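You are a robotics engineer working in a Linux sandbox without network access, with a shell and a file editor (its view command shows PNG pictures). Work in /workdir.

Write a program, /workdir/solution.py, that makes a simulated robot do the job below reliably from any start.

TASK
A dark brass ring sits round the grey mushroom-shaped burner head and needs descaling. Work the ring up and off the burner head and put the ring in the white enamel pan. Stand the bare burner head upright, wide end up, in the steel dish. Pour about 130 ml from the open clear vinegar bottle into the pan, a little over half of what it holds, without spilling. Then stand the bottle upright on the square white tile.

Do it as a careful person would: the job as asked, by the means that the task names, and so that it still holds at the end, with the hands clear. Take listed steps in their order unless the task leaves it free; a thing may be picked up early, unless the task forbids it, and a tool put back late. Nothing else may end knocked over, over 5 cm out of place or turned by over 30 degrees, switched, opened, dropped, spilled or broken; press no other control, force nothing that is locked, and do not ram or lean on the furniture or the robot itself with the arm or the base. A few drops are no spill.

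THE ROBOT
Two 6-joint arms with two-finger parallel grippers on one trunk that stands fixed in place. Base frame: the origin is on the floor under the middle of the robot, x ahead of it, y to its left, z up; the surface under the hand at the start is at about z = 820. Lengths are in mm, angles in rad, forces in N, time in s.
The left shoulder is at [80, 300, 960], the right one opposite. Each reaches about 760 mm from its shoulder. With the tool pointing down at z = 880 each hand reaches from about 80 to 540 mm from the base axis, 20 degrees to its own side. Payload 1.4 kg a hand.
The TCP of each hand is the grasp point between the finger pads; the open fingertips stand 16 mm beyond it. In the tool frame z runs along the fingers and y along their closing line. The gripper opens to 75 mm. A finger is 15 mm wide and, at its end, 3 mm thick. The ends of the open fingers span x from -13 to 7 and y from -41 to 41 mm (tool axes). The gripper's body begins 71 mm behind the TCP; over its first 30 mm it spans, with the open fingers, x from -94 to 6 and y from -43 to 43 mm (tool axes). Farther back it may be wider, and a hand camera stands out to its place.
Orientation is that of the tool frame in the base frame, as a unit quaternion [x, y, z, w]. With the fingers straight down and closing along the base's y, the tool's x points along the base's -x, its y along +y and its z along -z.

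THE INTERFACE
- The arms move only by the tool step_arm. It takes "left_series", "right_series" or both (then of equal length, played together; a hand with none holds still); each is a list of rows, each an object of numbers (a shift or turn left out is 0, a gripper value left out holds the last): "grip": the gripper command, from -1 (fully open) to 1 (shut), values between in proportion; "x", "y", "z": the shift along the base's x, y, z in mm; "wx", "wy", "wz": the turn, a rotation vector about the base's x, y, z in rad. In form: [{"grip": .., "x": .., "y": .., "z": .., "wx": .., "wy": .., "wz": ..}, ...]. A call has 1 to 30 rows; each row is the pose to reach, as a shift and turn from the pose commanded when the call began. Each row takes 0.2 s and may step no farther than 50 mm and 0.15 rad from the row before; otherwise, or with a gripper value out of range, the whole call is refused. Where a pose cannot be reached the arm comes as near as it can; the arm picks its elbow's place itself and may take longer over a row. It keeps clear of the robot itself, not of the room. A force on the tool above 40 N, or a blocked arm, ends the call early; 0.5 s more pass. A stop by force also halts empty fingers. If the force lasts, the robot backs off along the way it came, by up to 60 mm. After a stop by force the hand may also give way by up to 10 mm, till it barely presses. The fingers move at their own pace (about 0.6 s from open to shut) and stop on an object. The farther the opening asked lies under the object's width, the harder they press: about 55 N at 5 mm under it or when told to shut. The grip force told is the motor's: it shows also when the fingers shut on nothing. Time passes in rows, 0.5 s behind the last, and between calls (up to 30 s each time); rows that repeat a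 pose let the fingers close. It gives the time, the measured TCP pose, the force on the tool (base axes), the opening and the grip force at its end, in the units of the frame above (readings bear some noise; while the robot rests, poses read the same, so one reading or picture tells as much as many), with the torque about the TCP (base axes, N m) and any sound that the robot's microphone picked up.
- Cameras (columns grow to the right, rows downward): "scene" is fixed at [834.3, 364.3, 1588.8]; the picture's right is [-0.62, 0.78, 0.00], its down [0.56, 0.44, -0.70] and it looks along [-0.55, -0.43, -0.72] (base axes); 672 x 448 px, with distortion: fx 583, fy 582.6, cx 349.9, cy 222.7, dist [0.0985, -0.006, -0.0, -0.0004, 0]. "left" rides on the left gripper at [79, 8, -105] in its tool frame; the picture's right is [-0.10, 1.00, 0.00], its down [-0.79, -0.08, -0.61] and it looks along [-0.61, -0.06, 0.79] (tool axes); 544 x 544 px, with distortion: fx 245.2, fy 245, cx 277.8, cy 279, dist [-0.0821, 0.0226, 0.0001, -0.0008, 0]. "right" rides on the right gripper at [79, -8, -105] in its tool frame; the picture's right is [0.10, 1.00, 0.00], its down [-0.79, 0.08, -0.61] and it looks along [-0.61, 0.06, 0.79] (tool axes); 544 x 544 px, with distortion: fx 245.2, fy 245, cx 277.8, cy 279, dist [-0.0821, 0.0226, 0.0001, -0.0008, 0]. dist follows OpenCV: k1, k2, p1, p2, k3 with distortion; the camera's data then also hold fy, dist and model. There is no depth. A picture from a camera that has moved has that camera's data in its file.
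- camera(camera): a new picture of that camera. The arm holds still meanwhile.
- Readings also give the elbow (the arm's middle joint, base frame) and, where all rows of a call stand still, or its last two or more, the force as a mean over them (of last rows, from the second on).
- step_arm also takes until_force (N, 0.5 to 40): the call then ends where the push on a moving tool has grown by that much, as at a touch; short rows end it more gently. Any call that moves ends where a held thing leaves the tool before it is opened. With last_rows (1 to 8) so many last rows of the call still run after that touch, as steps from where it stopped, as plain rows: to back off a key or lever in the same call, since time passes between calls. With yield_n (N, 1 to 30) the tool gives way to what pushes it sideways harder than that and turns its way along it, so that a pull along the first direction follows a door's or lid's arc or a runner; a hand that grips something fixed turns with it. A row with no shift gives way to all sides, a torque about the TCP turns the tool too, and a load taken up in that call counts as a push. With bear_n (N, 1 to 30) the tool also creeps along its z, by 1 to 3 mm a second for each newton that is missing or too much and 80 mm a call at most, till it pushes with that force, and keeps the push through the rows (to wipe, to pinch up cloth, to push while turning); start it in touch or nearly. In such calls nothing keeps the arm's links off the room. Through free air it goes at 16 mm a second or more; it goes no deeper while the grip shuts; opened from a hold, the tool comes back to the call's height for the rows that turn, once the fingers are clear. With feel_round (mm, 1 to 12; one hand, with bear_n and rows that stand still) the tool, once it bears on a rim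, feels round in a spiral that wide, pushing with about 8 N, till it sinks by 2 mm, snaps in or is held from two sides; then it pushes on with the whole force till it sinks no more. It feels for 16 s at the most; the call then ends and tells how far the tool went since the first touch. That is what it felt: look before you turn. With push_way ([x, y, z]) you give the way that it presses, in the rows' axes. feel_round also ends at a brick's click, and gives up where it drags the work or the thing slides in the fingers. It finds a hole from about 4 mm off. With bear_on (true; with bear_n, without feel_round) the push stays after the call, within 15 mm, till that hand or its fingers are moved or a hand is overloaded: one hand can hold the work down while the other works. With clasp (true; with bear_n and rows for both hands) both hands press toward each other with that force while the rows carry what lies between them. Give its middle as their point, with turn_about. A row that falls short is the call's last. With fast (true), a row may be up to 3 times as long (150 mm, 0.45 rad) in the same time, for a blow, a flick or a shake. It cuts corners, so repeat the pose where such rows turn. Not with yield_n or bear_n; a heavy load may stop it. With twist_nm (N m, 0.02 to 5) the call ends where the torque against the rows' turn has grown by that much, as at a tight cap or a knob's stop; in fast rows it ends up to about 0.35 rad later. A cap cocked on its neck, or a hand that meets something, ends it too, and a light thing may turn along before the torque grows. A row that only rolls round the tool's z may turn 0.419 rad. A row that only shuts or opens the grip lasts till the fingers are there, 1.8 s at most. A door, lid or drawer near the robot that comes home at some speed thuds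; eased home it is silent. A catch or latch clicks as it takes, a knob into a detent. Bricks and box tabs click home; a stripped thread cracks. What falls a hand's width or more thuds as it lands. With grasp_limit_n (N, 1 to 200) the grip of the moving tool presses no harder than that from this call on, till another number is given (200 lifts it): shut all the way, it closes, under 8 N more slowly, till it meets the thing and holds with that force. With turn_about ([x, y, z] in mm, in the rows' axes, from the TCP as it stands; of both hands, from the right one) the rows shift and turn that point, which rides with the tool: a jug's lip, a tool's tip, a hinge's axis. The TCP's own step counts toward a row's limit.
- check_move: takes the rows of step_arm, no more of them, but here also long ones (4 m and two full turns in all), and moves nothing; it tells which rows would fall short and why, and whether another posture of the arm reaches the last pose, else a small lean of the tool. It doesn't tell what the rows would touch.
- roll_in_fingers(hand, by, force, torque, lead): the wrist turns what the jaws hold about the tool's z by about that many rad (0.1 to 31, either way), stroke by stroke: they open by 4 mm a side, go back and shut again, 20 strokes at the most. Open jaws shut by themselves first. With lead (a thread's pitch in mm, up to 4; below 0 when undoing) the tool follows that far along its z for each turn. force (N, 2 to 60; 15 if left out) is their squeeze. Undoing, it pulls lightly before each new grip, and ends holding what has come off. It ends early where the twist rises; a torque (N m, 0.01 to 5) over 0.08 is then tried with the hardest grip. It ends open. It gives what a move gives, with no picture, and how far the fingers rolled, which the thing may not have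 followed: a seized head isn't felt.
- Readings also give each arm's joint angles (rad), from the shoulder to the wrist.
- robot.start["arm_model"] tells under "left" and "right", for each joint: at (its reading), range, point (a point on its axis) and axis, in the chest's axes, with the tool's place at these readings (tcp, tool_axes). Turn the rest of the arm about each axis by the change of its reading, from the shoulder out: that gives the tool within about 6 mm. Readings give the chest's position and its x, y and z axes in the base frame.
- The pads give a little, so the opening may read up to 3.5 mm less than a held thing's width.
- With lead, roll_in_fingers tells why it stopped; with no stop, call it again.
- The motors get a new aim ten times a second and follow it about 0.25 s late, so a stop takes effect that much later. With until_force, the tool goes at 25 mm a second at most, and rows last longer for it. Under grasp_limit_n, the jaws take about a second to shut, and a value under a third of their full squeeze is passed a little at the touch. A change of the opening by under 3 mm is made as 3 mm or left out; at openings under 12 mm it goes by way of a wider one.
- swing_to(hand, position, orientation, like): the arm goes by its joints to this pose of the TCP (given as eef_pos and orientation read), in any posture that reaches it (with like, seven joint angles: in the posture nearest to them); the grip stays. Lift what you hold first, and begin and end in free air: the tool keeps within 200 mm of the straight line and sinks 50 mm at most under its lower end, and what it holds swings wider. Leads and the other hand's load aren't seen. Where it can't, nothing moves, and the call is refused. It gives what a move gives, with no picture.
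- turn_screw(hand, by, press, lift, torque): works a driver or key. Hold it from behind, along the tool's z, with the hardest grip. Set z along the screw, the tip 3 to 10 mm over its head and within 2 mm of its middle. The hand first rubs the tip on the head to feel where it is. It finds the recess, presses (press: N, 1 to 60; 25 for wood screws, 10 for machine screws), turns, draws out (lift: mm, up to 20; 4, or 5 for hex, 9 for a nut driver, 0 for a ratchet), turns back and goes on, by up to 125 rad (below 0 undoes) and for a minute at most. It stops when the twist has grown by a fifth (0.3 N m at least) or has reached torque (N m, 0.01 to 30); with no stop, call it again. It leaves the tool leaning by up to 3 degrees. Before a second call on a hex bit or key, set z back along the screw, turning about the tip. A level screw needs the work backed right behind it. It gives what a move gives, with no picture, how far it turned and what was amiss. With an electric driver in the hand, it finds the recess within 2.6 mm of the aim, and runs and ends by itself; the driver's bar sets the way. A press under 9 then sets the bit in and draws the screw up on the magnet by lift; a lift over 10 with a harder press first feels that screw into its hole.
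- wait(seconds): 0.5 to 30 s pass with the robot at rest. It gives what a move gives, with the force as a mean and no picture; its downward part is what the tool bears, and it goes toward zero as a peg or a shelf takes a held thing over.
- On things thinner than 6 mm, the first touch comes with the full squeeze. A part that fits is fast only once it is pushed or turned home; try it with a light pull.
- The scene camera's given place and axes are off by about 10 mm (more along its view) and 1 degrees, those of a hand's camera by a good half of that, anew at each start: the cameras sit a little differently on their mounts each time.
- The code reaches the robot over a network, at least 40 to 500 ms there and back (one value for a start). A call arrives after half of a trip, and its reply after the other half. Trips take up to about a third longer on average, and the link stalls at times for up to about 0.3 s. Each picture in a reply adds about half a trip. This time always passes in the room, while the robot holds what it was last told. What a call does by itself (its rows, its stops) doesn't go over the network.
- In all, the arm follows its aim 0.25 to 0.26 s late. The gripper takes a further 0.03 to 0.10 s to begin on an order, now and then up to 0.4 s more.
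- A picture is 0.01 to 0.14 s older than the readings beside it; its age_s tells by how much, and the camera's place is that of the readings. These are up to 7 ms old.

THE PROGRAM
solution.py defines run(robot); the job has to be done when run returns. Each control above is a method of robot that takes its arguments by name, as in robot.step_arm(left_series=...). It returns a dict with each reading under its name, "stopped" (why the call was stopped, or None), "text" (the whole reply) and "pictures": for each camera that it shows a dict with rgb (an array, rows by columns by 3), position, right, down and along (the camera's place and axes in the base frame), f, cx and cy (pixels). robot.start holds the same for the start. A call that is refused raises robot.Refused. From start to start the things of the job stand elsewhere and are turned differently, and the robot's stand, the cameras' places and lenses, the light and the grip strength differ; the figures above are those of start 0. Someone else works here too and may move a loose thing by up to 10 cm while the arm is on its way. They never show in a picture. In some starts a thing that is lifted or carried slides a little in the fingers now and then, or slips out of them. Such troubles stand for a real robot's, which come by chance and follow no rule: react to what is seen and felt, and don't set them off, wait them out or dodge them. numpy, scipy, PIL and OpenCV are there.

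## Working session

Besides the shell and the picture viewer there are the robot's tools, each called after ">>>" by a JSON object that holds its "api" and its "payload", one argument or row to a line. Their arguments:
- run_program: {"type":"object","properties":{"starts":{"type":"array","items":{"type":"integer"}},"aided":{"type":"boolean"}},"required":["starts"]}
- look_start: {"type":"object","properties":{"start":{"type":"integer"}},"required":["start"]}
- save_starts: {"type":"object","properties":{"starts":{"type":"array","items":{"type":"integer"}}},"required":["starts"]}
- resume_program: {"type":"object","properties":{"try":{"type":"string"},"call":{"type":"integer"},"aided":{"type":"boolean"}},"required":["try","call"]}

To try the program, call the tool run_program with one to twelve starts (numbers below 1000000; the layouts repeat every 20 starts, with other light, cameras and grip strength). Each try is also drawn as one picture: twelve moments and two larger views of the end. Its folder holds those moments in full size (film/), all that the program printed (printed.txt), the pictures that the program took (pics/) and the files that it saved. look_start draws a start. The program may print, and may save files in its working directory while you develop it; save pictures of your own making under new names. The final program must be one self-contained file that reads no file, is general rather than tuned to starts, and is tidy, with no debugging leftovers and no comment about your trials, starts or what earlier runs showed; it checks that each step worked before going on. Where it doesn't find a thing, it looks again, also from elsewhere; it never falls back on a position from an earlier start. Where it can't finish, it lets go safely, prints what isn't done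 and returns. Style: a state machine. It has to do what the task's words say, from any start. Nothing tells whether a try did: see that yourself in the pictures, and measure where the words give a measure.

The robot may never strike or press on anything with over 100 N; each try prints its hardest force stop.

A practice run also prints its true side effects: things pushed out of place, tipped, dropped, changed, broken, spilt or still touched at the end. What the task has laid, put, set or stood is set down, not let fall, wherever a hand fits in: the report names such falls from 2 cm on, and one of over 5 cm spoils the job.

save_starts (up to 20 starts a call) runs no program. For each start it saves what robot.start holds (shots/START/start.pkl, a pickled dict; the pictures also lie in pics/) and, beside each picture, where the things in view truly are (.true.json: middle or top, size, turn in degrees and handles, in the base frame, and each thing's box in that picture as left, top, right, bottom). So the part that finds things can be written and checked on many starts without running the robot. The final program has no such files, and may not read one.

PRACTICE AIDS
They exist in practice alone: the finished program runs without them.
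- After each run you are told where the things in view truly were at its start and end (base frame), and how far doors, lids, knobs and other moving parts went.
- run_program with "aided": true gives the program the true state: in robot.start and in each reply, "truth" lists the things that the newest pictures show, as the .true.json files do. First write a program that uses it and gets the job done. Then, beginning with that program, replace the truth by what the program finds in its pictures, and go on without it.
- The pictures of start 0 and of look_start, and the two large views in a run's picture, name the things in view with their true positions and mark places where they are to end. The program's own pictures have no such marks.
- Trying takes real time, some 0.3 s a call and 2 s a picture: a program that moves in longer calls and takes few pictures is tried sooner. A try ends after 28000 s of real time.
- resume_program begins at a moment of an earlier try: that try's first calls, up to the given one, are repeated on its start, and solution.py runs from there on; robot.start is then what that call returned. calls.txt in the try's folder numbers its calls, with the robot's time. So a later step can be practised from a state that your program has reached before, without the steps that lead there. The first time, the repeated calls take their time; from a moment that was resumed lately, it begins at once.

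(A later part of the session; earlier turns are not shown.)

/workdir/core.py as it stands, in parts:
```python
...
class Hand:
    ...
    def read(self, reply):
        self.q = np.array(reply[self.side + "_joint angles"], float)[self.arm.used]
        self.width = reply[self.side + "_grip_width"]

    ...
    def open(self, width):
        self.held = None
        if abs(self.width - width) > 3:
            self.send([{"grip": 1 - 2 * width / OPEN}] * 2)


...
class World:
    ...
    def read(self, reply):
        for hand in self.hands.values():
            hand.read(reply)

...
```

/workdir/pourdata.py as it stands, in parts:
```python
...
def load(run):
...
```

```bash
cd /workdir; cat p4_plan.py
```

```text
# -------------------------------------------------------------------------------- planning

# A way to take a thing: height of the grip over its foot, how far beyond the TCP that point lies,
# the thing's width there, the opening, from how far back and up the hand moves in, and the
# pitches of the fingers against the thing's foot in degrees (over 90: the camera on top).
# The first way is the usual one; the others reach down to a thing that has fallen.
Grasp = collections.namedtuple("Grasp", "height beyond width opening back up pitches")
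ANY_PITCH = (45, 135, 55, 125, 35, 145, 20, 160, 6, 174)
GRASPS = {"ring": (Grasp(26, 7, 67.5, OPEN, 55, 10, (50, 55, 45, 40, 35)),
                   Grasp(26, 7, 67.5, OPEN, 0, 55, ANY_PITCH)),
          "head": (Grasp(33, 2, 46.5, OPEN, 50, 10, (50, 55, 60, 45, 40, 35)),
                   Grasp(41.5, 5, 46.5, 62, 0, 45, ANY_PITCH),
                   Grasp(20.5, 6, 15, 40, 0, 50, (6, 174)),
                   Grasp(2, 6, 39, 56, 0, 40, (-45, -135))),
          "bottle": (Grasp(85, -2, 60.5, OPEN, 65, 10, (20, 15, 10)),)}
Hold = collections.namedtuple("Hold", "hand grasp held")        # held: the thing in the tool frame
ROOM = 18.0             # clearance that is thought ample
HOPELESS = -18.0        # merit (clearance less the cost of an awkward way) that rules a way out
CLUTTER = 75.0          # height over the table that the tipped bottle keeps


def swivels(limit):
    return np.radians(np.arange(-limit, limit + 1, 10))


def planned_hold(name, grasp, pitch):
    """The thing in the tool frame as it should lie after a grasp at this pitch."""
    R = tool_axes(0.0, np.radians(pitch))
    return Thing(name, R.T @ (-grasp.height * UP) + [0, 0, grasp.beyond], R.T)


def holding_pose(held, thing, spin):
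    """The tool's pose that lays the held thing on this one, the fingers at this angle round it."""
    axis = held.R[:, 2]
    ahead = unit(UP - axis[2] * axis)
    R = thing.R @ turn(spin * UP) @ np.array([ahead, np.cross(axis, ahead), axis])
    return thing.p - R @ held.p, R


def shifted(pose, back=0.0, up=0.0):
    """The pose moved level against the way the fingers point, and up."""
    p, R = pose
    return p - back * heading(bearing_of(R[:, 2])) + up * UP, R


def within_reach(hand, pose):
    """The pose, with the fingers raised toward the level as far as is needed to reach it."""
    p, R = pose
    outward = hand.bearing(p)
    for bearing, angle in itertools.product((bearing_of(R[:, 2]), outward), np.arange(0, 19, 3)):
        eased = turn(-np.radians(angle) * heading(bearing + np.pi / 2)) @ R
        if hand.reaches((p + 6 * heading(outward), eased)):
            return p, eased
    return pose


def pouring_pose(hand, pan, way, tilt):
    """The tool's pose that holds the bottle at this tilt with its mouth over the pan."""
    bearing, twist, rise = way
    R = turn(hand.sign * tilt * heading(bearing))
    z = max(CLUTTER + HEIGHT["bottle"] * R[2, 2] + RADIUS["bottle"] * np.sin(tilt),
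            112 + rise + 125 * R[2, 2])
    mouth = pan.p + 12 * hand.sign * heading(bearing + np.pi / 2) + z * UP
    bottle = Thing("bottle", mouth - HEIGHT["bottle"] * R[:, 2], R)
    return holding_pose(hand.held, bottle, bearing - hand.sign * twist)


def best_of(options, enough=ROOM):
    """Of (cost, function that gives a clearance and a result): the best merit and its result."""
    best = HOPELESS, None
    for cost, option in sorted(options, key=lambda pair: pair[0]):
        if best[0] >= min(enough, ROOM - cost):
            break
        room, result = option()
        if min(room, ROOM) - cost > best[0]:
            best = min(room, ROOM) - cost, result
    return best


class Planner:
    """Chooses poses and ways that keep a hand clear of the things and of the other arm."""

    def __init__(self, world):
        self.world = world

    def room(self, hand, poses, width, held=None, ignored=()):
        """The clearance at each of the poses, or None if one of them is out of reach."""
        joints = list(itertools.takewhile(lambda q: q is not None, map(hand.joints, poses)))
        if len(joints) < len(poses):
            return None
        other = self.world.other(hand)
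        other_points, other_radii = self.solid(other, other.balls(other.width, other.held),
                                               other.pose(), other.q)
        things = [thing for thing in self.world.things() if thing.name not in ignored]
        balls, rooms = hand.balls(width, held), []
        for pose, q in zip(poses, joints):
            points, radii = self.solid(hand, balls, pose, q)
            distances = [points[:, 2] - TABLE, (cdist(points, other_points) - other_radii).min(1) - 15,
                         *(thing.distance(points) for thing in things)]
            rooms.append((np.min(distances, 0) - radii).min())
        return np.array(rooms)

    def least_room(self, hand, poses, width, held=None, ignored=()):
        if not all(map(hand.reaches, poses)):
            return -np.inf
        return self.room(hand, poses, width, held, ignored).min()

    @staticmethod
    def solid(hand, balls, pose, q):
        links = hand.link_points(q)
        return (np.vstack([balls[0] @ pose[1].T + pose[0], links]),
                np.r_[balls[1], np.full(len(links), LINK_RADIUS)])

    def pour(self, hand):
        """Bearing of the tipping axis, twist of the hand about the bottle, and extra height."""
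        pan = self.world.thing("pan")
        outward = hand.bearing(pan.p)

        def option(*way):
            poses = [pouring_pose(hand, pan, way, tilt)
                     for tilt in np.radians((0, 20, 40, 60, 75, 85, 92, 100))]
            farther = poses[-2][0] + 8 * heading(outward), poses[-2][1]
            return self.least_room(hand, [*poses, farther], hand.width, hand.held), way

        merit, way = best_of(
            (6 * abs(swivel) + 0.2 * rise - twist, functools.partial(option, outward + swivel, twist, rise))
            for swivel, twist, rise in itertools.product(swivels(50), np.radians((20, 10, 0)), (0, 12, 24)))
        if merit < -5:
            raise Trouble("the bottle cannot be tipped over the pan")
        return way

    def watch(self, hand):
        """Waypoints to where this hand's camera looks into the pan, or None."""
        middle = self.world.thing("pan").p + 25 * UP

        def option(bearing, distance, slope, pitch):
            R = tool_axes(bearing, pitch)
            eye = middle + distance * (np.sin(slope) * UP - np.cos(slope) * heading(bearing))
            pose = eye - R @ hand.mount[0], R
            room = self.least_room(hand, [pose], hand.width) - 15
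            way = room > 0 and self.route(hand, pose)
            return room if way else -np.inf, way

        return best_of(
            (3 * abs(swivel) + 0.03 * distance - 10 * pitch,
             functools.partial(option, hand.bearing(middle) + swivel, distance, slope, pitch))
            for swivel, distance, (slope, pitch) in itertools.product(
                swivels(50), (260, 290, 320, 360, 400), np.radians(((44, 54), (38, 48), (38, 43)))))[1]

    def route(self, hand, goal):
        """Waypoints from where the hand is to the goal, or None."""
        start, q = hand.pose(), hand.joints(goal)
        if q is None:
            return None
        middle = between(start, goal, 0.5)
        if gap(start, goal)[1] > 1:
            middle = middle[0], hand.pose_at((hand.q + q) / 2, hand.error)[1]
        options = [[goal]]
        low, high = sorted((start[0][2], goal[0][2]))
        for level, pull in itertools.product((low, *(high + np.array([0, 35, 70, 110, 150]))),
                                             (0, 70, 140, 210)):
            pulled = middle[0] - pull * heading(hand.bearing(middle[0])), middle[1]
            over = [shifted(pose, up=level - pose[0][2]) for pose in (start, pulled, goal)]
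            options += [[over[1], goal], [*over, goal]] + [[over[0], over[2], goal]] * (not pull)
        options.sort(key=lambda way: sum(gap(a, b)[0] + 30 for a, b in zip([start] + way, way)))
        best = -10.0, None
        for way in options:
            way = [within_reach(hand, pose) for pose in way[:-1]] + [goal]
            poses = [between(a, b, share) for a, b in zip([start] + way, way)
                     for share in np.linspace(0, 1, 2 + int(span(a, b) / 20))]
            rooms = self.room(hand, poses, hand.width, hand.held)
            if rooms is None:
                continue
            points = np.array([p for p, _ in poses])
            needed = np.minimum(*(rooms[end] - 2 + 0.2 * np.linalg.norm(points - points[end], axis=1)
                                  for end in (0, -1)))
            merit = (rooms - np.minimum(needed, ROOM)).min()
            if merit > best[0]:
                best = merit, way
            if merit >= 0:
                break
        return best[1]


class Transfer:
    """The search for grasps, and if need be stopovers, that stand one thing on its target."""

    def __init__(self, planner, name, target):
        self.planner, self.world, self.name, self.target = planner, planner.world, name, target
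        across = 5.0 if name == "bottle" else 1.0       # cost of a target on the other hand's side
        self.holds = [(0.4 * rank + across * (hand.sign * self.world.thing(target).p[1] < 0),
                       Hold(hand, grasp, planned_hold(name, grasp, pitch)))
                      for grasp in GRASPS[name] for rank, pitch in enumerate(grasp.pitches)
                      for hand in self.world.hands.values()]
        self.stopovers = self.free_places()
        self.counts = range(3 if name in ON_SIDE else 1)        # of stopovers that may be made
        self.access, self.take, self.place = map(functools.lru_cache(None),
                                                 (self.access, self.take, self.place))

    def free_places(self):
        """(Cost, thing) for places between the other things, near the robot, where it can rest."""
        others = [thing for thing in self.world.things() if thing.name != self.name]
        xs, ys, _ = np.transpose([other.p for other in others])
        spots = [np.array([x, y, TABLE]) for x in min(xs) + np.array([0, 50])
                 for y in np.arange(min(ys), max(ys), 30)]
        spots = [spot for spot in spots if all(
            flat_distance(spot, other.p) > RADIUS[other.name] + RADIUS[self.name] + 25 for other in others)]
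        places = []
        for hand in self.world.hands.values():
            for rank, spot in enumerate(sorted(spots, key=lambda spot: flat_distance(spot, hand.base))[:3]):
                places.append((rank, laid(self.name, spot)))
                if self.name in ON_SIDE:
                    places += [(rank + 1, laid(self.name, spot, ON_SIDE[self.name], yaw))
                               for yaw in hand.bearing(spot) + np.radians((90, -90, 60, -60, 120, -120))]
        return places

    def spins(self, hold, thing, offsets, ignored):
        """Options for each angle of the fingers round a thing, with the hand at these offsets."""
        hand, grasp, held = hold
        usual = grasp is GRASPS[self.name][0]
        natural = bearing_of((0.1 * heading(hand.bearing(thing.p)) - UP) @ thing.R)

        def option(spin):
            pose = holding_pose(held, thing, spin)
            room = self.planner.least_room(hand, [shifted(pose, *offset) for offset in offsets],
                                           grasp.opening, ignored=ignored)
            return room if usual else 2 * room, (thing, spin)

        limit = 50 if usual else 180 if abs(thing.R[2, 2]) > 0.6 else 20
        return [((2 if limit == 180 else 6) * abs(swivel), functools.partial(option, natural + swivel))
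                for swivel in swivels(limit)]

    def access(self, hold, thing):
        """Merit, and thing and spin, of the best way to get the fingers round a thing at rest."""
        back, up = hold.grasp.back, hold.grasp.up
        if back and not thing.stands():
            return HOPELESS, None
        ignored = ("ring", "head") if self.name == "ring" and self.world.ringed() else (self.name,)
        offsets = (back, up), (back / 2, up / 2), (-0.15 * back, 0), (0, 25)
        return best_of(self.spins(hold, thing, offsets, ignored))

    def take(self, thing, stopovers, any_grasp=True):
        """Merit, and hold and spin, of the best way to take a thing for so many stopovers."""
        def option(hold):
            merit, way = self.access(hold, thing)
            return (min(merit, self.place(hold, stopovers)[0]), (hold, way[1])) if way else (merit, None)

        return best_of([(cost, functools.partial(option, hold)) for cost, hold in self.holds
                        if any_grasp or hold.grasp is GRASPS[self.name][0]], 10.0 if any_grasp else ROOM)

    def place(self, hold, stopovers):
        """Merit, and thing and spin, of the best place for the held thing, with so many to follow."""
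        if stopovers:
            def option(place):
                merit, way = self.access(hold, place)
                return min(merit, self.take(place, stopovers - 1)[0]) if way else merit, way

            return best_of([(cost, functools.partial(option, place)) for cost, place in self.stopovers], 8.0)
        foot = self.world.thing(self.target).p + FLOOR[self.target] * UP
        outward = hold.hand.bearing(foot)
        offsets = ((-4, 0), (70, 0)) if self.name == "bottle" else ((-4, 0),)
        nearer = ((0, 0), (8, 8)) if self.target == "tile" else ((0, 0), (10, 1.5), (20, 3))
        options = []
        for (shift, cost), tilt in itertools.product(nearer, (0, 5, 10) if self.name == "ring" else (0,)):
            thing = laid(self.name, foot - shift * heading(outward), tilt, outward + np.pi)
            options += [(cost + 0.5 * tilt + more, option)
                        for more, option in self.spins(hold, thing, offsets, (self.name,))]
        return best_of(options)

    @staticmethod
    def plainest(searches):
        """The way of the first search that finds a clear one, else a tight one, else any, or None."""
        for needed in (0.0, HOPELESS / 2, HOPELESS):
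            for search_way in searches:
                merit, way = search_way()
                if merit > needed:
                    return way
        return None

    def first_grasp(self):
        """The hold and spin to take the thing with, or None."""
        thing = self.world.thing(self.name)
        return self.plainest([functools.partial(self.take, thing, 0, False),
                              *(functools.partial(self.take, thing, count) for count in self.counts)])

    def next_place(self, hold):
        """Where to set the held thing down, and the spin, or None."""
        return self.plainest([functools.partial(self.place, hold, count) for count in self.counts])

    def any_place(self, hold):
        return best_of((cost, functools.partial(self.access, hold, place))
                       for cost, place in self.stopovers)[1]
```

```bash
cd /workdir; cat p5_job.py
```

```text
# --------------------------------------------------------------------------------- pouring

WANTED = 130.0          # ml
FLOW = 14.0             # ml that leave the bottle for each further degree of tilt
ONSET = 83.3            # degrees of tilt at which a bottle of the nominal fill begins to pour
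DRY_TILT = 68.0         # degrees of tilt at which it is far from pouring
FILL_SPREAD, GAUGE_SPREAD = 20.0, 12.0      # ml
# How far the brass seems to begin above its dry foot (mm), and the volume in the pan (ml).
GAUGE = ((0.0, 1.0, 2.6, 3.7, 4.8, 9.3, 14.0), (0.0, 50.0, 78.0, 105.0, 130.0, 208.0, 290.0))


def brass_level(view, ring):
    """Height over the ring's foot from which its far inner wall shows as brass, or None."""
    heights = np.arange(-8, 28, 0.25)
    around = heading(bearing_of(ring.p - view.p) + np.radians(np.arange(-36, 37, 1.5)))
    colour = view.sample(view.project(ring.p + 33 * around + heights[:, None, None] * UP))
    yellow = np.median((colour[..., :2].mean(2) - colour[..., 2]) / (colour.mean(2) + 0.05), 1)
    low, brass = np.argmin(yellow[heights < 16]), np.median(yellow[heights > 16])
    if brass - yellow[low] < 0.1:
        return None
    half = (brass + yellow[low]) / 2
    k = low + np.argmax(yellow[low:] > half)
    return np.interp(half, yellow[k - 1:k + 1], heights[k - 1:k + 1])


class Dose:
    """How much has been poured, from the bottle's tilt and from the pool's depth at the ring."""

    def __init__(self):
        self.tilt = DRY_TILT    # the greatest tilt so far, in degrees
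        self.dry_level = None
        self.onsets = []        # what each sight of the pool says about the onset
        self.done = False

    def note(self, tilt, level):
        self.tilt = max(self.tilt, tilt)
        if level is None or self.dry_level is None:
            return
        seen = np.interp(level - self.dry_level, *GAUGE)
        if max(seen, self.volume()) > 65:
            self.onsets.append(self.tilt - seen / FLOW)

    def onset(self):
        if not self.onsets:
            return ONSET
        trust = FILL_SPREAD ** 2 / (FILL_SPREAD ** 2 + GAUGE_SPREAD ** 2)
        return ONSET + trust * np.clip(np.mean(self.onsets[-3:]) - ONSET, -6.0, 6.0)

    def volume(self):
        return FLOW * max(self.tilt - self.onset(), 0.0)

    def next_tilt(self):
        """The tilt to go to next, or None if there is enough in the pan."""
        missing = self.onset() + WANTED / FLOW - self.tilt
        if missing < 0.35:
            return None
        return self.tilt + (missing if missing < 1.6 else min(0.55 * missing, 6.0))


# ------------------------------------------------------------------------------------- job

STEPS = (("ring", "pan"), ("head", "dish"), ("bottle", "tile"))
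LIFT = {"ring": 75.0, "head": 55.0, "bottle": 60.0}
WITHIN = {"pan": 50.0, "dish": 45.0, "tile": 15.0}      # how far off its middle a thing may stand
LOOKOUTS = ((320, 15, 1060, 55, 12), (400, 28, 1070, 45, 0), (420, 0, 1060, 48, 5),
            (330, 30, 1080, 50, 25))
PATIENCE = 3            # times that the same trouble is borne
MOST_STATES = 200


class Job:
    """The state machine. Each state is a method that returns the next one."""

    def __init__(self, robot):
        self.robot = robot
        self.world = World(robot)
        self.planner = Planner(self.world)
        self.dose = Dose()
        self.hand = self.world.hands["right"]       # the hand at work
        self.name, self.target = STEPS[0]           # the thing that it moves, and where to
        self.grasp = GRASPS[self.name][0]           # and how it takes it
        self.way = None                             # the planner's choice for the present move
        self.planned_for = {}                       # the things as they were at that choice
        self.planned_hold = None                    # and how the held one lay in the fingers
        self.watching = False                       # whether the free hand looks into the pan
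        self.placed = set()

    def run(self):
        state, troubles = self.begin, collections.Counter()
        for count in itertools.count():
            try:
                state = state()
            except Trouble as trouble:
                print(f"{state.__name__}: {trouble}")
                troubles[state, self.name] += 1
                if state == self.give_up:
                    state = self.report if troubles[state, self.name] > PATIENCE else state
                else:
                    state = self.give_up if troubles[state, self.name] > PATIENCE else self.recover
            if state is None:
                return
            if count > MOST_STATES and state == self.choose:
                state = self.give_up

    # ---- helpers

    def look(self):
        self.world.look(("scene", self.world.other(self.hand).side, self.hand.side))
        if self.hand.held:
            self.check_grip()
            self.world.check_hold(self.hand)

    def grips(self):
        return abs(self.hand.width - self.grasp.width) < 6

    def check_grip(self):
        if not self.grips():
            raise Trouble(f"the {self.name} is not in the fingers")

    def held_thing(self):
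        return self.hand.held.moved(*self.hand.pose())

    def plan(self, way):
        if way is None:
            raise Trouble(f"no hand can bring the {self.name} to the {self.target}")
        self.way = way
        self.planned_for = {thing.name: thing for thing in self.world.things()}
        self.planned_hold = self.hand.held

    def plan_holds(self, needed):
        """Whether the needed thing is still seen, and all things are as they were planned for."""
        def same(now, before, shift, angle):
            return before and np.all(np.less(gap((now.p, now.R), (before.p, before.R)), (shift, angle)))

        held, before = self.hand.held, self.planned_hold
        if held and (np.linalg.norm(held.p - before.p) > 8 or held.R[:, 2] @ before.R[:, 2] < 0.997):
            return False
        return self.world.knows(needed) and all(
            same(thing, self.planned_for.get(thing.name), 12, 0.3) for thing in self.world.things())

    def travel(self, hand, goal):
        waypoints = self.planner.route(hand, goal)
        if waypoints is None:
            raise Trouble(f"the {hand.side} hand has no free way")
        hand.glide(waypoints, 90.0 if hand.held else 130.0)

    def park(self, hand, lookout=0):
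        goal = hand.station(*LOOKOUTS[lookout])
        if hand.held and self.name == "bottle":
            bearing = bearing_of(goal[1][:, 2])
            foot = (goal[0] + 60 * heading(bearing)) * [1, 1, 0] + (TABLE + 90) * UP
            goal = holding_pose(hand.held, Thing("bottle", foot), bearing)
        if span(hand.pose(), goal) > 30:
            self.travel(hand, goal)

    def withdraw(self):
        """Opens the fingers and takes them off the thing that they were at."""
        hand = self.hand
        hand.open(max(self.grasp.opening, hand.width))
        back, up = (70, 10) if self.name == "bottle" else (0.2 * self.grasp.back, 65)
        if hand.pose()[0][2] < TABLE + 200:
            hand.glide([within_reach(hand, shifted(hand.pose(), back, up))], 40.0, 0.0)

    def is_right(self, name, target):
        """Whether a thing is seen to be where and how the job wants it."""
        if not (self.world.knows(name) and self.world.knows(target)):
            return False
        thing = self.world.thing(name)
        return (flat_distance(thing.middle(), self.world.thing(target).p) < WITHIN[target]
                and (thing.stands() or name == "ring"))

    def needed(self):
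        """The things that the next move cannot do without."""
        names = [self.target] if self.hand.held else [self.name, self.target]
        return names + ["pan"] * (self.name == "bottle" and not self.dose.done)

    def transfer(self):
        return Transfer(self.planner, self.name, self.target)

    def grasp_pose(self):
        hold, spin = self.way
        return holding_pose(hold.held, self.world.thing(self.name), spin)

    def place_pose(self):
        place, spin = self.way
        drift = self.world.thing(self.target).p - self.planned_for[self.target].p
        return holding_pose(self.hand.held, place.shifted(drift), spin)

    def lower(self, pose):
        """Lowers the held thing until it rests at this pose of the hand."""
        self.hand.glide([shifted(pose, up=12)], 40.0)
        self.hand.settle(shifted(pose, up=10))
        self.hand.glide([shifted(pose, up=-4)], 20.0, 0.0)

    def pour_pose(self, tilt):
        return pouring_pose(self.hand, self.world.thing("pan"), self.way, np.radians(tilt))

    def tip_to(self, tilt, rate):
        """Tips the bottle at a rate in degrees a second; a long turn also corrects its place."""
        now, (p, R) = self.held_thing().tilt(), self.hand.pose()
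        planned = self.pour_pose(now)
        shift, twist = p - planned[0], turn_vector(R @ planned[1].T)
        poses = []
        for next_tilt in np.linspace(now, tilt, 2 + int(abs(tilt - now) / (0.2 * rate)))[1:]:
            p, R = self.pour_pose(next_tilt)
            kept = np.interp(abs(next_tilt - now), (8.0, 30.0), (1.0, 0.0))
            poses.append((p + kept * shift, turn(kept * twist) @ R))
        self.hand.follow(poses, trimmed=True)

    def bottle_is_tipped(self):
        return self.name == "bottle" and self.held_thing().tilt() > 20

    def pool_level(self):
        """Looks into the pan with the free hand: where the brass begins, if that can be told."""
        view = self.world.glance(self.world.other(self.hand).side, "pan")
        if view is None:
            raise Trouble("the pan is no longer under the bottle")
        if self.watching and self.is_right("ring", "pan") and self.world.thing("ring").stands():
            return brass_level(view, self.world.thing("ring"))
        return None

    # ---- states

    def begin(self):
        for hand in self.world.hands.values():
            hand.glide([within_reach(hand, shifted(hand.pose(), up=80)), hand.station(*LOOKOUTS[0])])
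        self.world.look(("scene",), ("pan", "ring"))
        return self.survey

    def survey(self):
        """Looks from one place after another until all things that are still to move are found."""
        wanted = set(NAMES) - self.placed - {self.hand.held and self.name}
        for lookout in range(len(LOOKOUTS)):
            for hand in self.world.hands.values():
                self.park(hand, lookout)
            self.look()
            if all(map(self.world.knows, wanted)):
                break
        for name in self.needed():
            if not self.world.knows(name):
                raise Trouble(f"the {name} is not to be seen")
        return self.choose

    def choose(self):
        """Picks the first step that is not done. A thing that fell into place is set down anew."""
        if not self.hand.held:
            for self.name, self.target in STEPS:
                seen = self.world.knows(self.name) and self.world.knows(self.target)
                if seen and not self.is_right(self.name, self.target):
                    self.placed.discard(self.name)
                if self.name not in self.placed:
                    break
            else:
                return self.report
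        if not all(map(self.world.knows, self.needed())):
            return self.survey
        if not self.hand.held:
            return self.approach
        return self.bring_bottle if self.name == "bottle" and not self.dose.done else self.carry

    def approach(self):
        """Brings the open fingers near the thing, looking twice on the way."""
        way = self.transfer().first_grasp()
        if way is None and self.name != "bottle" and self.is_right(self.name, self.target):
            self.placed.add(self.name)
            return self.choose
        self.plan(way)
        self.hand, self.grasp, _ = way[0]
        hand, back, up = self.hand, self.grasp.back, self.grasp.up
        self.park(self.world.other(hand))
        hand.open(self.grasp.opening)
        for offset in ((1.2 * back, up + 50), (back, up)):
            self.travel(hand, within_reach(hand, shifted(self.grasp_pose(), *offset)))
            self.look()
            if not self.plan_holds(self.name):
                return self.choose
        return self.take

    def take(self):
        hand, pose = self.hand, self.grasp_pose()
        hand.settle(shifted(pose, self.grasp.back, self.grasp.up))
        hand.glide([pose], 40.0)
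        hand.settle(pose)
        hand.shut()
        if not self.grips():
            self.world.doubted.add(self.name)
        self.check_grip()
        hand.held = self.way[0].held
        self.world.take_up(self.name)
        return self.lift

    def lift(self):
        hand = self.hand
        goal = within_reach(hand, shifted(hand.pose(), up=LIFT[self.name]))
        hand.glide([goal], 35.0, WEIGHT[self.name] - 0.01 * self.dose.volume() * (self.name == "bottle"))
        self.look()
        return self.choose

    def bring_bottle(self):
        """Brings the upright bottle to the pan."""
        self.park(self.world.other(self.hand))
        self.plan(self.planner.pour(self.hand))
        self.travel(self.hand, self.pour_pose(0.0))
        self.look()
        return self.tip_bottle if self.plan_holds("pan") else self.choose

    def tip_bottle(self):
        """Tips the bottle to short of pouring and sets the other hand to watch the pan."""
        watcher = self.world.other(self.hand)
        self.tip_to(DRY_TILT, 12.0)
        waypoints = self.planner.watch(watcher)
        self.watching = waypoints is not None
        if self.watching:
            watcher.glide(waypoints, 130.0)
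        self.look()
        if not self.plan_holds("pan"):
            return self.right_bottle
        if self.dose.tilt == DRY_TILT:
            self.dose.dry_level = self.pool_level()
        return self.pour

    def pour(self):
        """Tips the bottle a little farther and sees what has run out."""
        tilt = self.dose.next_tilt()
        if tilt is None:
            self.dose.done = True
            return self.right_bottle
        self.tip_to(tilt, 3.0)
        self.world.read(self.robot.wait(seconds=3.5 if tilt > ONSET - 3 else 1.5))
        self.check_grip()
        self.dose.note(self.held_thing().tilt(), self.pool_level())
        return self.pour

    def right_bottle(self):
        if self.held_thing().tilt() > DRY_TILT:
            self.tip_to(DRY_TILT, 10.0)
        self.park(self.world.other(self.hand))
        self.tip_to(0.0, 14.0)
        self.hand.weight = WEIGHT["bottle"] - 0.01 * self.dose.volume()
        self.look()
        return self.choose

    def carry(self):
        """Brings the held thing over its target, or over a place from where to take it anew."""
        hand = self.hand
        self.park(self.world.other(hand))
        self.plan(self.transfer().next_place(Hold(hand, self.grasp, hand.held)))
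        up = HEIGHT[self.target] - FLOOR[self.target] + 22
        self.travel(hand, within_reach(hand, shifted(self.place_pose(), up=up)))
        self.look()
        return self.set_down if self.plan_holds(self.target) else self.choose

    def set_down(self):
        self.lower(self.place_pose())
        return self.release

    def release(self):
        self.world.let_go(self.held_thing(), 4.0)
        if self.is_right(self.name, self.target):
            self.placed.add(self.name)
        self.withdraw()
        self.look()
        self.park(self.hand)
        self.look()
        return self.choose

    def recover(self):
        """Gets back to a state from which the next step can be chosen."""
        hand = self.hand
        if hand.held and self.grips():
            if self.bottle_is_tipped():
                return self.right_bottle
            hand.glide([within_reach(hand, shifted(hand.pose(), up=25))], 40.0)
            self.look()
            return self.choose
        if hand.held:
            self.world.let_go(self.held_thing(), 30.0)
            self.world.doubted.add(self.name)
        self.withdraw()
        return self.survey

    def give_up(self):
        """Sets down what is held, wherever there is room, and takes the hand away."""
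        hand = self.hand
        if hand.held and self.grips():
            if self.bottle_is_tipped():
                self.tip_to(0.0, 10.0)
            self.plan(self.transfer().any_place(Hold(hand, self.grasp, hand.held)))
            pose = holding_pose(hand.held, *self.way)
            self.travel(hand, within_reach(hand, shifted(pose, up=40)))
            self.lower(pose)
        self.withdraw()
        return self.report

    def report(self):
        for name, target in STEPS:
            if not self.is_right(name, target):
                print(f"Not done, or not seen to be: the {name} at the {target}.")
        if not self.dose.done:
            print("Not done: the pouring.")
        print(f"About {self.dose.volume():.0f} ml have been poured.")


def run(robot):
    Job(robot).run()
```

```bash
cd /workdir; cat devwrap.py dev_drop.py dev_main.py rec.py crops.py story.py levels.py; ls runs | tail -30
```

```text
"""dev wrapper: records all calls, logs estimates against truth (aided), prints a short log"""
import sys,pickle,time,traceback,numpy as np,cv2
import core
TN={'brass collar':'ring','stove burner head':'head','enamel soaking pan':'pan','steel parts dish':'dish','vinegar bottle':'bottle','glue drip tile':'tile'}
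np.set_printoptions(precision=1,suppress=True,linewidth=200)
class Rec:
    def __init__(s,robot):
        s._r=robot;s.start=robot.start;s.Refused=robot.Refused;s.calls=[];s.truth={};s.clock=0;s.note(robot.start);s.lines=[];s.extra=[];s.views=[];s.state='';s.tamper=None;s.job=None
    def note(s,rep):
        for t in rep.get('truth') or []:
            if t['name'] in TN:s.truth[TN[t['name']]]=t
        s.clock=rep.get('clock',s.clock)
    def log(s,*a): s.lines.append('[%d %.0fs] '%(len(s.calls),s.clock)+' '.join(map(str,a)))
    def __getattr__(s,n):
        f=getattr(s._r,n)
        def g(**k):
            rep=(s.tamper(n,k,f) if s.tamper else None) or f(**k);s.note(rep)
            s.calls.append((n,k,{**rep,'pictures':{c:{a:b for a,b in p.items() if a!='rgb'} for c,p in (rep.get('pictures') or {}).items()}}))
            if rep.get('stopped'):s.log('STOPPED',rep['stopped'])
            snd=[l for l in rep.get('text','').split('\n') if 'sound' in l]
            if snd:s.log('SOUND',snd)
            return rep
        return g
def wrap(cls,n,f):
    o=getattr(cls,n);o=getattr(o,'orig',o)
    def g(*a,**k):
        r=o(*a,**k);f(a,r);return r
    g.orig=o;g.__name__=n;setattr(cls,n,g)
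def foot(t): return np.array([*t['centre'][:2],t['foot_top_z'][0]])
def instrument(R):
    def looked(a,r):
        w=a[0];views=[w.views[c] for c in a[1]];o=[]
        for t in w.things():
            e=''
            if t.name in R.truth:e='%+.0f%+.0f'%tuple((t.middle()-R.truth[t.name]['centre'])[:2])+('(t%.0f/%s z%+.0f)'%(t.tilt(),R.truth[t.name].get('tilt'),t.middle()[2]-R.truth[t.name]['centre'][2]) if t.tilt()>1 or (R.truth[t.name].get('tilt') or 0)>3 else '')
            elif t.tilt()>1:e='(t%.0f)'%t.tilt()
            th=w.things(None,False)
            o.append('%s%s %s %s'%(t.name,'?'*(t.name in w.doubted),e,'/'.join('%.0f:%.0f'%(100*s,10*h) if h>.1 else '-' for s,h in (v.support(t,th) for v in views))))
        R.log('look',''.join(c[0] for c in a[1]),' | '.join(o))
    wrap(core.World,'look',looked)
    def held(a,r):
        w,h=a;t=h.held.moved(*h.pose());tr=R.truth.get(t.name)
        c=t.to_base(core.HEIGHT[t.name]/2*core.UP)
        R.log('hold',t.name,'w',h.width,'p',h.held.p,'axis',np.degrees(np.arctan2(-h.held.R[2,2],-h.held.R[0,2])).round(1),np.degrees(h.held.R[1,2]).round(1),'tilt %.1f'%t.tilt(),'sup %.2f'%w.views[h.side].support(t)[0],*(('err',c-tr['centre'],'true tilt',tr.get('tilt')) if tr else ()))
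    wrap(core.World,'check_hold',held)
    def fg(a,r):
        if r is None:return R.log('NOGRASP')
        h,g,held=r[0];t=a[0].world.thing(a[0].name);Q=core.holding_pose(held,t,r[1])[1]
        R.log('grasp',t.name,t.middle(),'t%.0f'%t.tilt(),h.side,'g%d p%.0f sw%.0f'%(core.GRASPS[t.name].index(g),np.degrees(np.arctan2(-held.R[2,2],-held.R[0,2])),np.degrees(core.bearing_of(Q[:,2])-h.bearing(t.p))))
    wrap(core.Transfer,'first_grasp',fg)
    wrap(core.Transfer,'next_place',lambda a,r:R.log('place',r and (r[0].middle(),round(r[0].tilt()))))
    def glided(a,r):
        h,g=a[0],a[1][-1];p,Q=h.pose();R.log('  glide',h.side[0],len(a[1]),g[0],'err',p-g[0],np.degrees(core.turn_vector(Q@g[1].T)))
    wrap(core.Hand,'glide',glided)
    def settled(a,r):
        h,g=a[0],a[1];p,Q=h.pose();R.log('  settle',h.side[0],'err',p-g[0],np.degrees(core.turn_vector(Q@g[1].T)))
    wrap(core.Hand,'settle',settled)
    def tipped(a,r):
        j=a[0];p,Q=j.hand.pose();g=j.pour_pose(j.held_thing().tilt());R.log('  tip %.1f -> %.1f'%(a[1],j.held_thing().tilt()),'err',p-g[0],np.degrees(core.turn_vector(Q@g[1].T)),'lead %.0f'%core.gap(j.hand.arm.pose(j.hand.aim),j.hand.arm.pose(j.hand.q))[0],'room %.0f'%j.planner.room(j.hand,[(p,Q)],j.hand.width,j.hand.held)[0])
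    wrap(core.Job,'tip_to',tipped)
    wrap(core.Hand,'shut',lambda a,r:R.log('  shut',a[0].width))
    wrap(core.Dose,'note',lambda a,r:R.log('dose tilt %.1f'%a[1],'true',R.truth.get('bottle',{}).get('tilt'),'rise',None if a[2] is None or a[0].dry_level is None else round(a[2]-a[0].dry_level,1),'onsets',np.array(a[0].onsets),'vol %.0f'%a[0].volume()))
    def pictured(a,v):
        w=a[0];R.extra.append(dict(tag=R.state,cam=a[1],call=len(R.calls)-1,view=v,clock=R.clock,truth=dict(R.truth)));R.views.append((R.extra[-1],w))
    wrap(core.World,'picture',pictured)
    for n in STATES:
        o=getattr(core.Job,n);o=getattr(o,'orig',o)
        def g(j,o=o,n=n):
            R.state=n;R.log('==',n,j.name)
            try:return o(j)
            except core.Trouble as t:R.log('TROUBLE',t);raise
            finally:flush(R);open('log.txt','w').write('\n'.join(R.lines)+'\n')
        g.orig=o;g.__name__=n;setattr(core.Job,n,g)
    for n in('look','glance','check_hold'):
        o=getattr(core.World,n)
        def g(*a,o=o,**k):
            if o.__name__!='check_hold':flush(R)
            r=o(*a,**k);snap(R);return r
        g.orig=o.orig if hasattr(o,'orig') else o;g.__name__=n;setattr(core.World,n,g)
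def snap(R):
    for e,w in R.views:
        v=e['view'];e.update(p=v.p,R=v.R,free=cv2.imencode('.png',v.free)[1],things=[(t.name,t.p,t.R) for t in w.things()],doubted=set(w.doubted),held=[(lambda t:(t.name,t.p,t.R))(h.held.moved(*h.pose())) for h in w.hands.values() if h.held])
def flush(R):
    for e,w in R.views:del e['view']
    R.views=[]
STATES='begin survey choose approach take lift bring_bottle tip_bottle pour right_bottle carry set_down release recover give_up report'.split()
def drive(robot,job=None,tamper=None):
    R=Rec(robot);R.tamper=tamper and tamper(R);instrument(R);t0=time.process_time();J=job or core.Job
    try:
        j=J(R);j.R=R;R.job=j;j.run()
    except Exception: R.log('EXC',traceback.format_exc());print(traceback.format_exc()[-600:])
    flush(R);R.log('cpu %.0f'%(time.process_time()-t0))
    open('log.txt','w').write('\n'.join(R.lines)+'\n')
    pickle.dump(({k:v for k,v in R.start.items() if k!='pictures'},R.calls,R.extra),open('rec.pkl','wb'))

def dropper(names):
    """practice harness: lets go of each of these things once, somewhere in its first carry"""
    def make(R):
        rng=np.random.default_rng(int(R.start['pictures']['scene']['rgb'].sum()));left=set(names)
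        def tamper(n,k,f):
            j=R.job
            if n!='step_arm' or R.state!='carry' or j.name not in left or j.hand.side+'_series' not in k:return
            key=j.hand.side+'_series';rows=k[key];left.discard(j.name);at=int(len(rows)*rng.uniform(.15,.8))
            R.log('DROP',j.name,at,len(rows))
            f(**{key:[{**r,**({'grip':-1.} if i>=at else {})} for i,r in enumerate(rows[:at+3])]})
            rep=dict(f(**{key:[{'grip':1.}]*2}));rep['stopped']='(harness) the held thing left the tool';return rep
        return tamper
    return make
import sys; sys.path.insert(0,'/workdir')
import devwrap,core
class J(core.Job):
    def approach(s):
        if s.name=='bottle':return None
        return core.Job.approach(s)
def run(robot): devwrap.drive(robot,J,devwrap.dropper(('ring','head')))
import sys; sys.path.insert(0,'/workdir')
import devwrap
def run(robot): devwrap.drive(robot)
import pickle,cv2,numpy as np
from core import *
np.set_printoptions(precision=1,suppress=True,linewidth=200)
def views(run,want=None):
    st,calls,ex=pickle.load(open(f'runs/{run}/rec.pkl','rb'));V=[]
    for e in ex:
        if 'p' not in e or (want and e['call']+1 not in want):continue
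        pic=calls[e['call']][2]['pictures'][e['cam']]
        if 'rgb' not in pic:pic={**pic,'rgb':cv2.imread(f"runs/{run}/pics/{e['call']+1:03d}_{e['cam']}.png")[...,::-1]}
        v=View(e['cam'],pic);v.p,v.R,v.free=e['p'],e['R'],e['free'] if e['free'].shape[-1]>100 and e['free'].ndim==2 else cv2.imdecode(e['free'],0);v.rgb=pic['rgb'];v.tag=e['tag'];v.call=e['call']+1
        v.things={n:Thing(n,p,R) for n,p,R in e['things']};v.held={n:Thing(n,p,R) for n,p,R in e['held']};v.clock=e['clock'];v.truth=e['truth'];v.doubted=e['doubted'];V.append(v)
    return V
def drawn(v,gamma=1.):
    im=np.ascontiguousarray(((v.rgb[...,::-1]/255.)**gamma*255).astype(np.uint8));T=[*v.things.values(),*v.held.values()]
    for t in T:
        l,_,_=v.edges(t,T,7.)
        for u in v.project(t.to_base(l)):cv2.circle(im,tuple(int(round(x)) for x in u),0,(0,0,255) if t.name not in v.doubted else (255,0,255),1)
    if v.camera!='scene':im=np.ascontiguousarray(im[::-1,::-1])
    cv2.putText(im,f'{v.call} {v.tag} {v.camera}',(3,14),0,.5,(0,255,255),1);return im
if __name__=='__main__':
    import sys
    V={v.call:v for v in views(sys.argv[1],list(map(int,sys.argv[2:])))};ims=[drawn(V[int(c)]) for c in sys.argv[2:]]
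    ims=[cv2.copyMakeBorder(i,0,544-i.shape[0],0,672-i.shape[1],0) if any(j.shape[1]>544 for j in ims) else i for i in ims];n=min(3,len(ims))
    while len(ims)%n:ims.append(ims[0]*0)
    cv2.imwrite('v/a.png',np.vstack([np.hstack(ims[i:i+n]) for i in range(0,len(ims),n)]))
"""crops.py name RUN:call[,call..] ... : crops round the true place of a thing -> v/a.png"""
from rec import *
import sys
ims=[];name=sys.argv[1]
for a in sys.argv[2:]:
    run,c=a.split(':');c=int(c)
    for v in views(run,range(c,c+12))[:3]:
        t=v.truth.get(name) or dict(centre=v.things[name].middle());u=v.project(np.array(t['centre']));print(run,v.call,v.camera,t['centre'],t.get('tilt'))
        im=np.ascontiguousarray(((v.rgb[...,::-1]/255.)**.8*255).astype(np.uint8))
        x,y=np.clip(u.astype(int),60,np.array(v.rgb.shape[1::-1])-60);im=cv2.resize(im[y-60:y+60,x-60:x+60],None,fx=2,fy=2,interpolation=cv2.INTER_CUBIC)
        T=[*v.things.values(),*v.held.values()]
        for th in T:
            if th.name==name and name not in v.doubted:
                for w in v.project(th.to_base(v.edges(th,T,6.)[0])):cv2.circle(im,tuple(np.rint((w-[x-60,y-60]+.25)*2).astype(int).tolist()),1,(0,0,255),-1)
        ims.append(im if v.camera=='scene' else np.ascontiguousarray(im[::-1,::-1]))
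while len(ims)%6:ims.append(ims[0]*0)
cv2.imwrite('v/a.png',np.vstack([np.hstack(ims[i:i+6]) for i in range(0,len(ims),6)]))
import sys,re
for run in sys.argv[1:]:
    print('##',run)
    last=None
    for l in open(f'{run}/log.txt').read().split('\n'):
        t=l.split('] ',1)[-1];c=l.split()[0][1:] if l else ''
        if t.startswith(('grasp','place','NOGRASP','TROUBLE','DROP','EXC','SOUND','cpu','  shut')):print('  ',c,t[:110])
        elif t.startswith('look') and ('?' in t or '(t' in t):
            x=' | '.join(p.strip() for p in t[9:].split('|') if '?' in p or '(t' in p)
            k=re.sub(r'[^a-z?]','',x)
            if k!=last:print('  ',c,'  look',x[:130])
            last=k
        elif t.startswith('look'):last=None
import sys
from rec import *
def wall(v,b,zs=np.arange(112,15,-.25),angs=np.radians(np.arange(-60,60,1.)),r=29.5):
    e=b.to_local(v.p);P=b.to_base(r*heading(bearing_of(e)+angs)[None]+zs[:,None,None]*UP)
    a=v.sample(v.project(P));g=a.mean(2);g=(g-cv2.GaussianBlur(g,(0,0),14))*5+.5
    im=np.ascontiguousarray((np.clip(np.dstack([g]*3),0,1)*255).astype(np.uint8))
    for z in range(20,112,10):
        y=int((112-z)*4);im[y,:10]=im[y,-10:]=(0,0,255);cv2.putText(im,str(z),(11,y+4),0,.33,(0,0,255),1)
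    return im
if __name__=='__main__':
    ims=[]
    for run in sys.argv[1:]:
        V=[v for v in views(run) if v.camera=='right' and 'bottle' in v.held]
        for v in([v for v in V if v.tag=='bring_bottle'][0],[v for v in V if v.tag=='carry'][-1]):
            im=wall(v,v.held['bottle']);cv2.putText(im,run[9:],(45,12),0,.45,(255,0,0),1);ims.append(im)
    n=12
    while len(ims)>n and len(ims)%n:ims.append(ims[0]*0)
    cv2.imwrite('v/a.png',np.vstack([np.hstack(ims[i:i+n]) for i in range(0,len(ims),n)]))
008_start33
009_start21
009_start22
009_start23
009_start24
009_start25
009_start26
009_start27
009_start28
010_start25
011_start25
012_start25
013_start23
013_start25
013_start30
013_start31
013_start32
013_start34
013_start35
013_start36
013_start37
013_start38
013_start39
013_start45
014_start0
014_start11
014_start12
014_start15
014_start4
014_start9
```

```bash
cd /workdir; python - <<'E'
import re
s=open('rec.py').read()
s=s.replace("""    st,calls,ex=pickle.load(open(f'runs/{run}/rec.pkl','rb'));V=[]
""","""    st,calls,ex=pickle.load(open(f'runs/{run}/rec.pkl','rb'));V=[]
    off=np.cumsum([str(c[2].get('stopped')).startswith('(harness)') for c in calls])
""").replace("""{e['call']+1:03d}_""","""{e['call']+1+off[e['call']]:03d}_""")
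open('rec.py','w').write(s)
E
python story.py runs/014_start9 runs/014_start11 runs/014_start15 runs/014_start0 | cut -c1-170
```

```text
## runs/014_start9
   6 grasp ring [ 543.9 -107.1  837.5] t0 right g0 p45 sw10
   21   shut 68.6
   25 place (array([673.6, -99.1, 841.5]), 0)
   25 DROP ring 3 12
   26 TROUBLE (harness) the held thing left the tool
   32   look ring? +41-9(t0/5 z-48) -2:8/3:5/-18:5
   42   look ring -30+25(t19/5 z-42) 83:6/-/2:6
   42 grasp ring [540.  -68.7 848.1] t19 left g1 p20 sw-29
   47   look ring? -29+25(t19/5 z-42) 83:6/-1:6/-8:5
   61   look ring -27+19(t49/5 z-34) 71:7/7:6/-
   61 grasp ring [543.1 -74.5 856.1] t49 right g1 p6 sw-67
   66   look ring? -27+20(t49/5 z-34) 69:7/-2:7/-2:5
   80   look ring -29+25(t19/5 z-42) 80:6/-/3:5
   80 grasp ring [541.1 -68.6 847.9] t19 left g1 p20 sw-30
   85   look ring? -29+25(t19/5 z-42) 81:6/-2:6/-8:5
   99   look ring -26+19(t49/5 z-34) 70:7/8:6/-
   99 grasp ring [543.7 -74.7 856.3] t49 right g1 p6 sw-58
   104   look ring? -26+19(t49/5 z-34) 72:7/4:6/0:7
   118   look ring -26+20(t48/5 z-34) 72:7/-/10:6
   118 grasp ring [543.8 -74.5 856.4] t48 right g1 p6 sw-58
   123   look ring? -26+20(t48/5 z-34) 74:7/-2:7/-1:7
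   142 TROUBLE the ring is not to be seen
   157   look ring -27+20(t48/5 z-33) 74:7/-/7:6
   157 grasp ring [543.4 -74.4 856.5] t48 right g1 p6 sw-58
   162   look ring? -27+20(t48/5 z-33) 72:7/4:7/0:7
   181 TROUBLE the ring is not to be seen
   201 TROUBLE the ring is not to be seen
   221 TROUBLE the ring is not to be seen
   221 cpu 1596
## runs/014_start11
   6 grasp ring [450.8  -1.1 837.5] t0 right g0 p50 sw-10
   21   shut 68.2
   25 place (array([581. ,  11.9, 841.5]), 0)
   25 DROP ring 5 12
   26 TROUBLE (harness) the held thing left the tool
   32   look ring? +35+6(t0/33 z-48) -3:8/17:6/5:5
   42   look ring -16-21(t67/33 z-32) 89:5/-/-0:3
   42 grasp ring [482.  -20.  858.4] t67 right g1 p135 sw28
   47   look ring? -16-21(t67/33 z-32) 89:5/6:8/-0:8
   66   look ring +185-357(t48/33 z-36) 40:10/44:6/-
   66 grasp ring [ 682.7 -356.5  853.6] t48 right g1 p20 sw22
   71   look ring? +184-358(t48/33 z-37) 10:10/41:6/2:10
   90 TROUBLE the ring is not to be seen
   110 TROUBLE the ring is not to be seen
   130 TROUBLE the ring is not to be seen
   150 TROUBLE the ring is not to be seen
   150 cpu 936
## runs/014_start15
   6 grasp ring [504.7 -99.7 837.5] t0 right g0 p55 sw-0
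   18   shut 66.4
   22 place (array([639.6, -86.2, 844.4]), 5)
   22 DROP ring 5 10
   23 TROUBLE (harness) the held thing left the tool
   29   look ring? +72+4(t0/36 z-48) -1:10/13:4/-11:5
   34   look ring +144-239(t73/36 z-33) 47:10/-/37:7
   34 NOGRASP
   34 TROUBLE no hand can bring the ring to the pan
   39 NOGRASP
   39 TROUBLE no hand can bring the ring to the pan
   42 NOGRASP
   42 TROUBLE no hand can bring the ring to the pan
   45 NOGRASP
   45 TROUBLE no hand can bring the ring to the pan
   45 cpu 109
## runs/014_start0
   6 grasp ring [498.4  -2.3 837.5] t0 left g0 p50 sw20
   19   shut 66.2
   23 place (array([627.8,   6.1, 841.5]), 0)
   23 DROP ring 4 12
   24 TROUBLE (harness) the held thing left the tool
   30   look ring -15-27(t18/13 z-41) 73:7/-/12:5
   30 grasp ring [535.  -29.  851.4] t18 left g1 p35 sw-27
   34   look ring? -15-27(t18/13 z-41) 70:4/-/-2:6
   38   look ring -14-21(t68/13 z-33) 86:7/-/-3:6
   38 grasp ring [536.1 -22.8 859.3] t68 left g1 p20 sw-8
   46   look ring? -14-22(t67/13 z-32) 86:3/-/5:8
   50   look ring -1-4(t91/90 z-0) 88:10/84:10/88:8
   50 grasp ring [540.8  98.6 852.8] t91 left g1 p125 sw37
   65   shut 66.0
   69 place (array([439.1,  55.5, 837.5]), 0)
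   87 grasp ring [441.7  55.  837.5] t0 left g0 p50 sw10
   102   shut 68.8
   106 place (array([627.7,   5.1, 841.5]), 0)
   123 grasp head [498.3  -3.8 845. ] t0 left g0 p50 sw20
   137   shut 46.0
   141 place (array([463.6, 197.6, 859. ]), 0)
   141 DROP head 5 14
   142 TROUBLE (harness) the held thing left the tool
   148 grasp head [466.6  89.9 845. ] t0 right g0 p50 sw-0
   166   shut 46.0
   170 place (array([441. ,  53.4, 845. ]), 0)
   189 grasp head [445.1  55.6 845. ] t0 left g0 p50 sw10
   193   look head? +27+76 -9:8/-3:9/-1:9
   197 grasp head [417.3 -23.7 845. ] t0 left g0 p50 sw-0
   213   shut 46.2
   217 place (array([464.1, 201.1, 859. ]), 0)
   221 place (array([464.3, 201.4, 859. ]), 0)
   237 cpu 198
```

```bash
cd /workdir; python crops.py ring 014_start9:30 014_start11:30 014_start15:27 014_start0:28
```

```text
[ WARN:0@0.230] global loadsave.cpp:275 findDecoder imread_('runs/014_start9/pics/031_scene.png'): can't open/read file: check file path/integrity
Traceback (most recent call last):
  File "/workdir/crops.py", line 7, in <module>
    for v in views(run,range(c,c+12))[:3]:
             ~~~~~^^^^^^^^^^^^^^^^^^^
  File "/workdir/rec.py", line 10, in views
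    if 'rgb' not in pic:pic={**pic,'rgb':cv2.imread(f"runs/{run}/pics/{e['call']+1+off[e['call']]:03d}_{e['cam']}.png")[...,::-1]}
                                         ~~~~~~~~~~~~~~~~~~~~~~~~~~~~~~~~~~~~~~~~~~~~~~~~~~~~~~~~~~~~~~~~~~~~~~~~~~~~~~^^^^^^^^^^
TypeError: 'NoneType' object is not subscriptable
```

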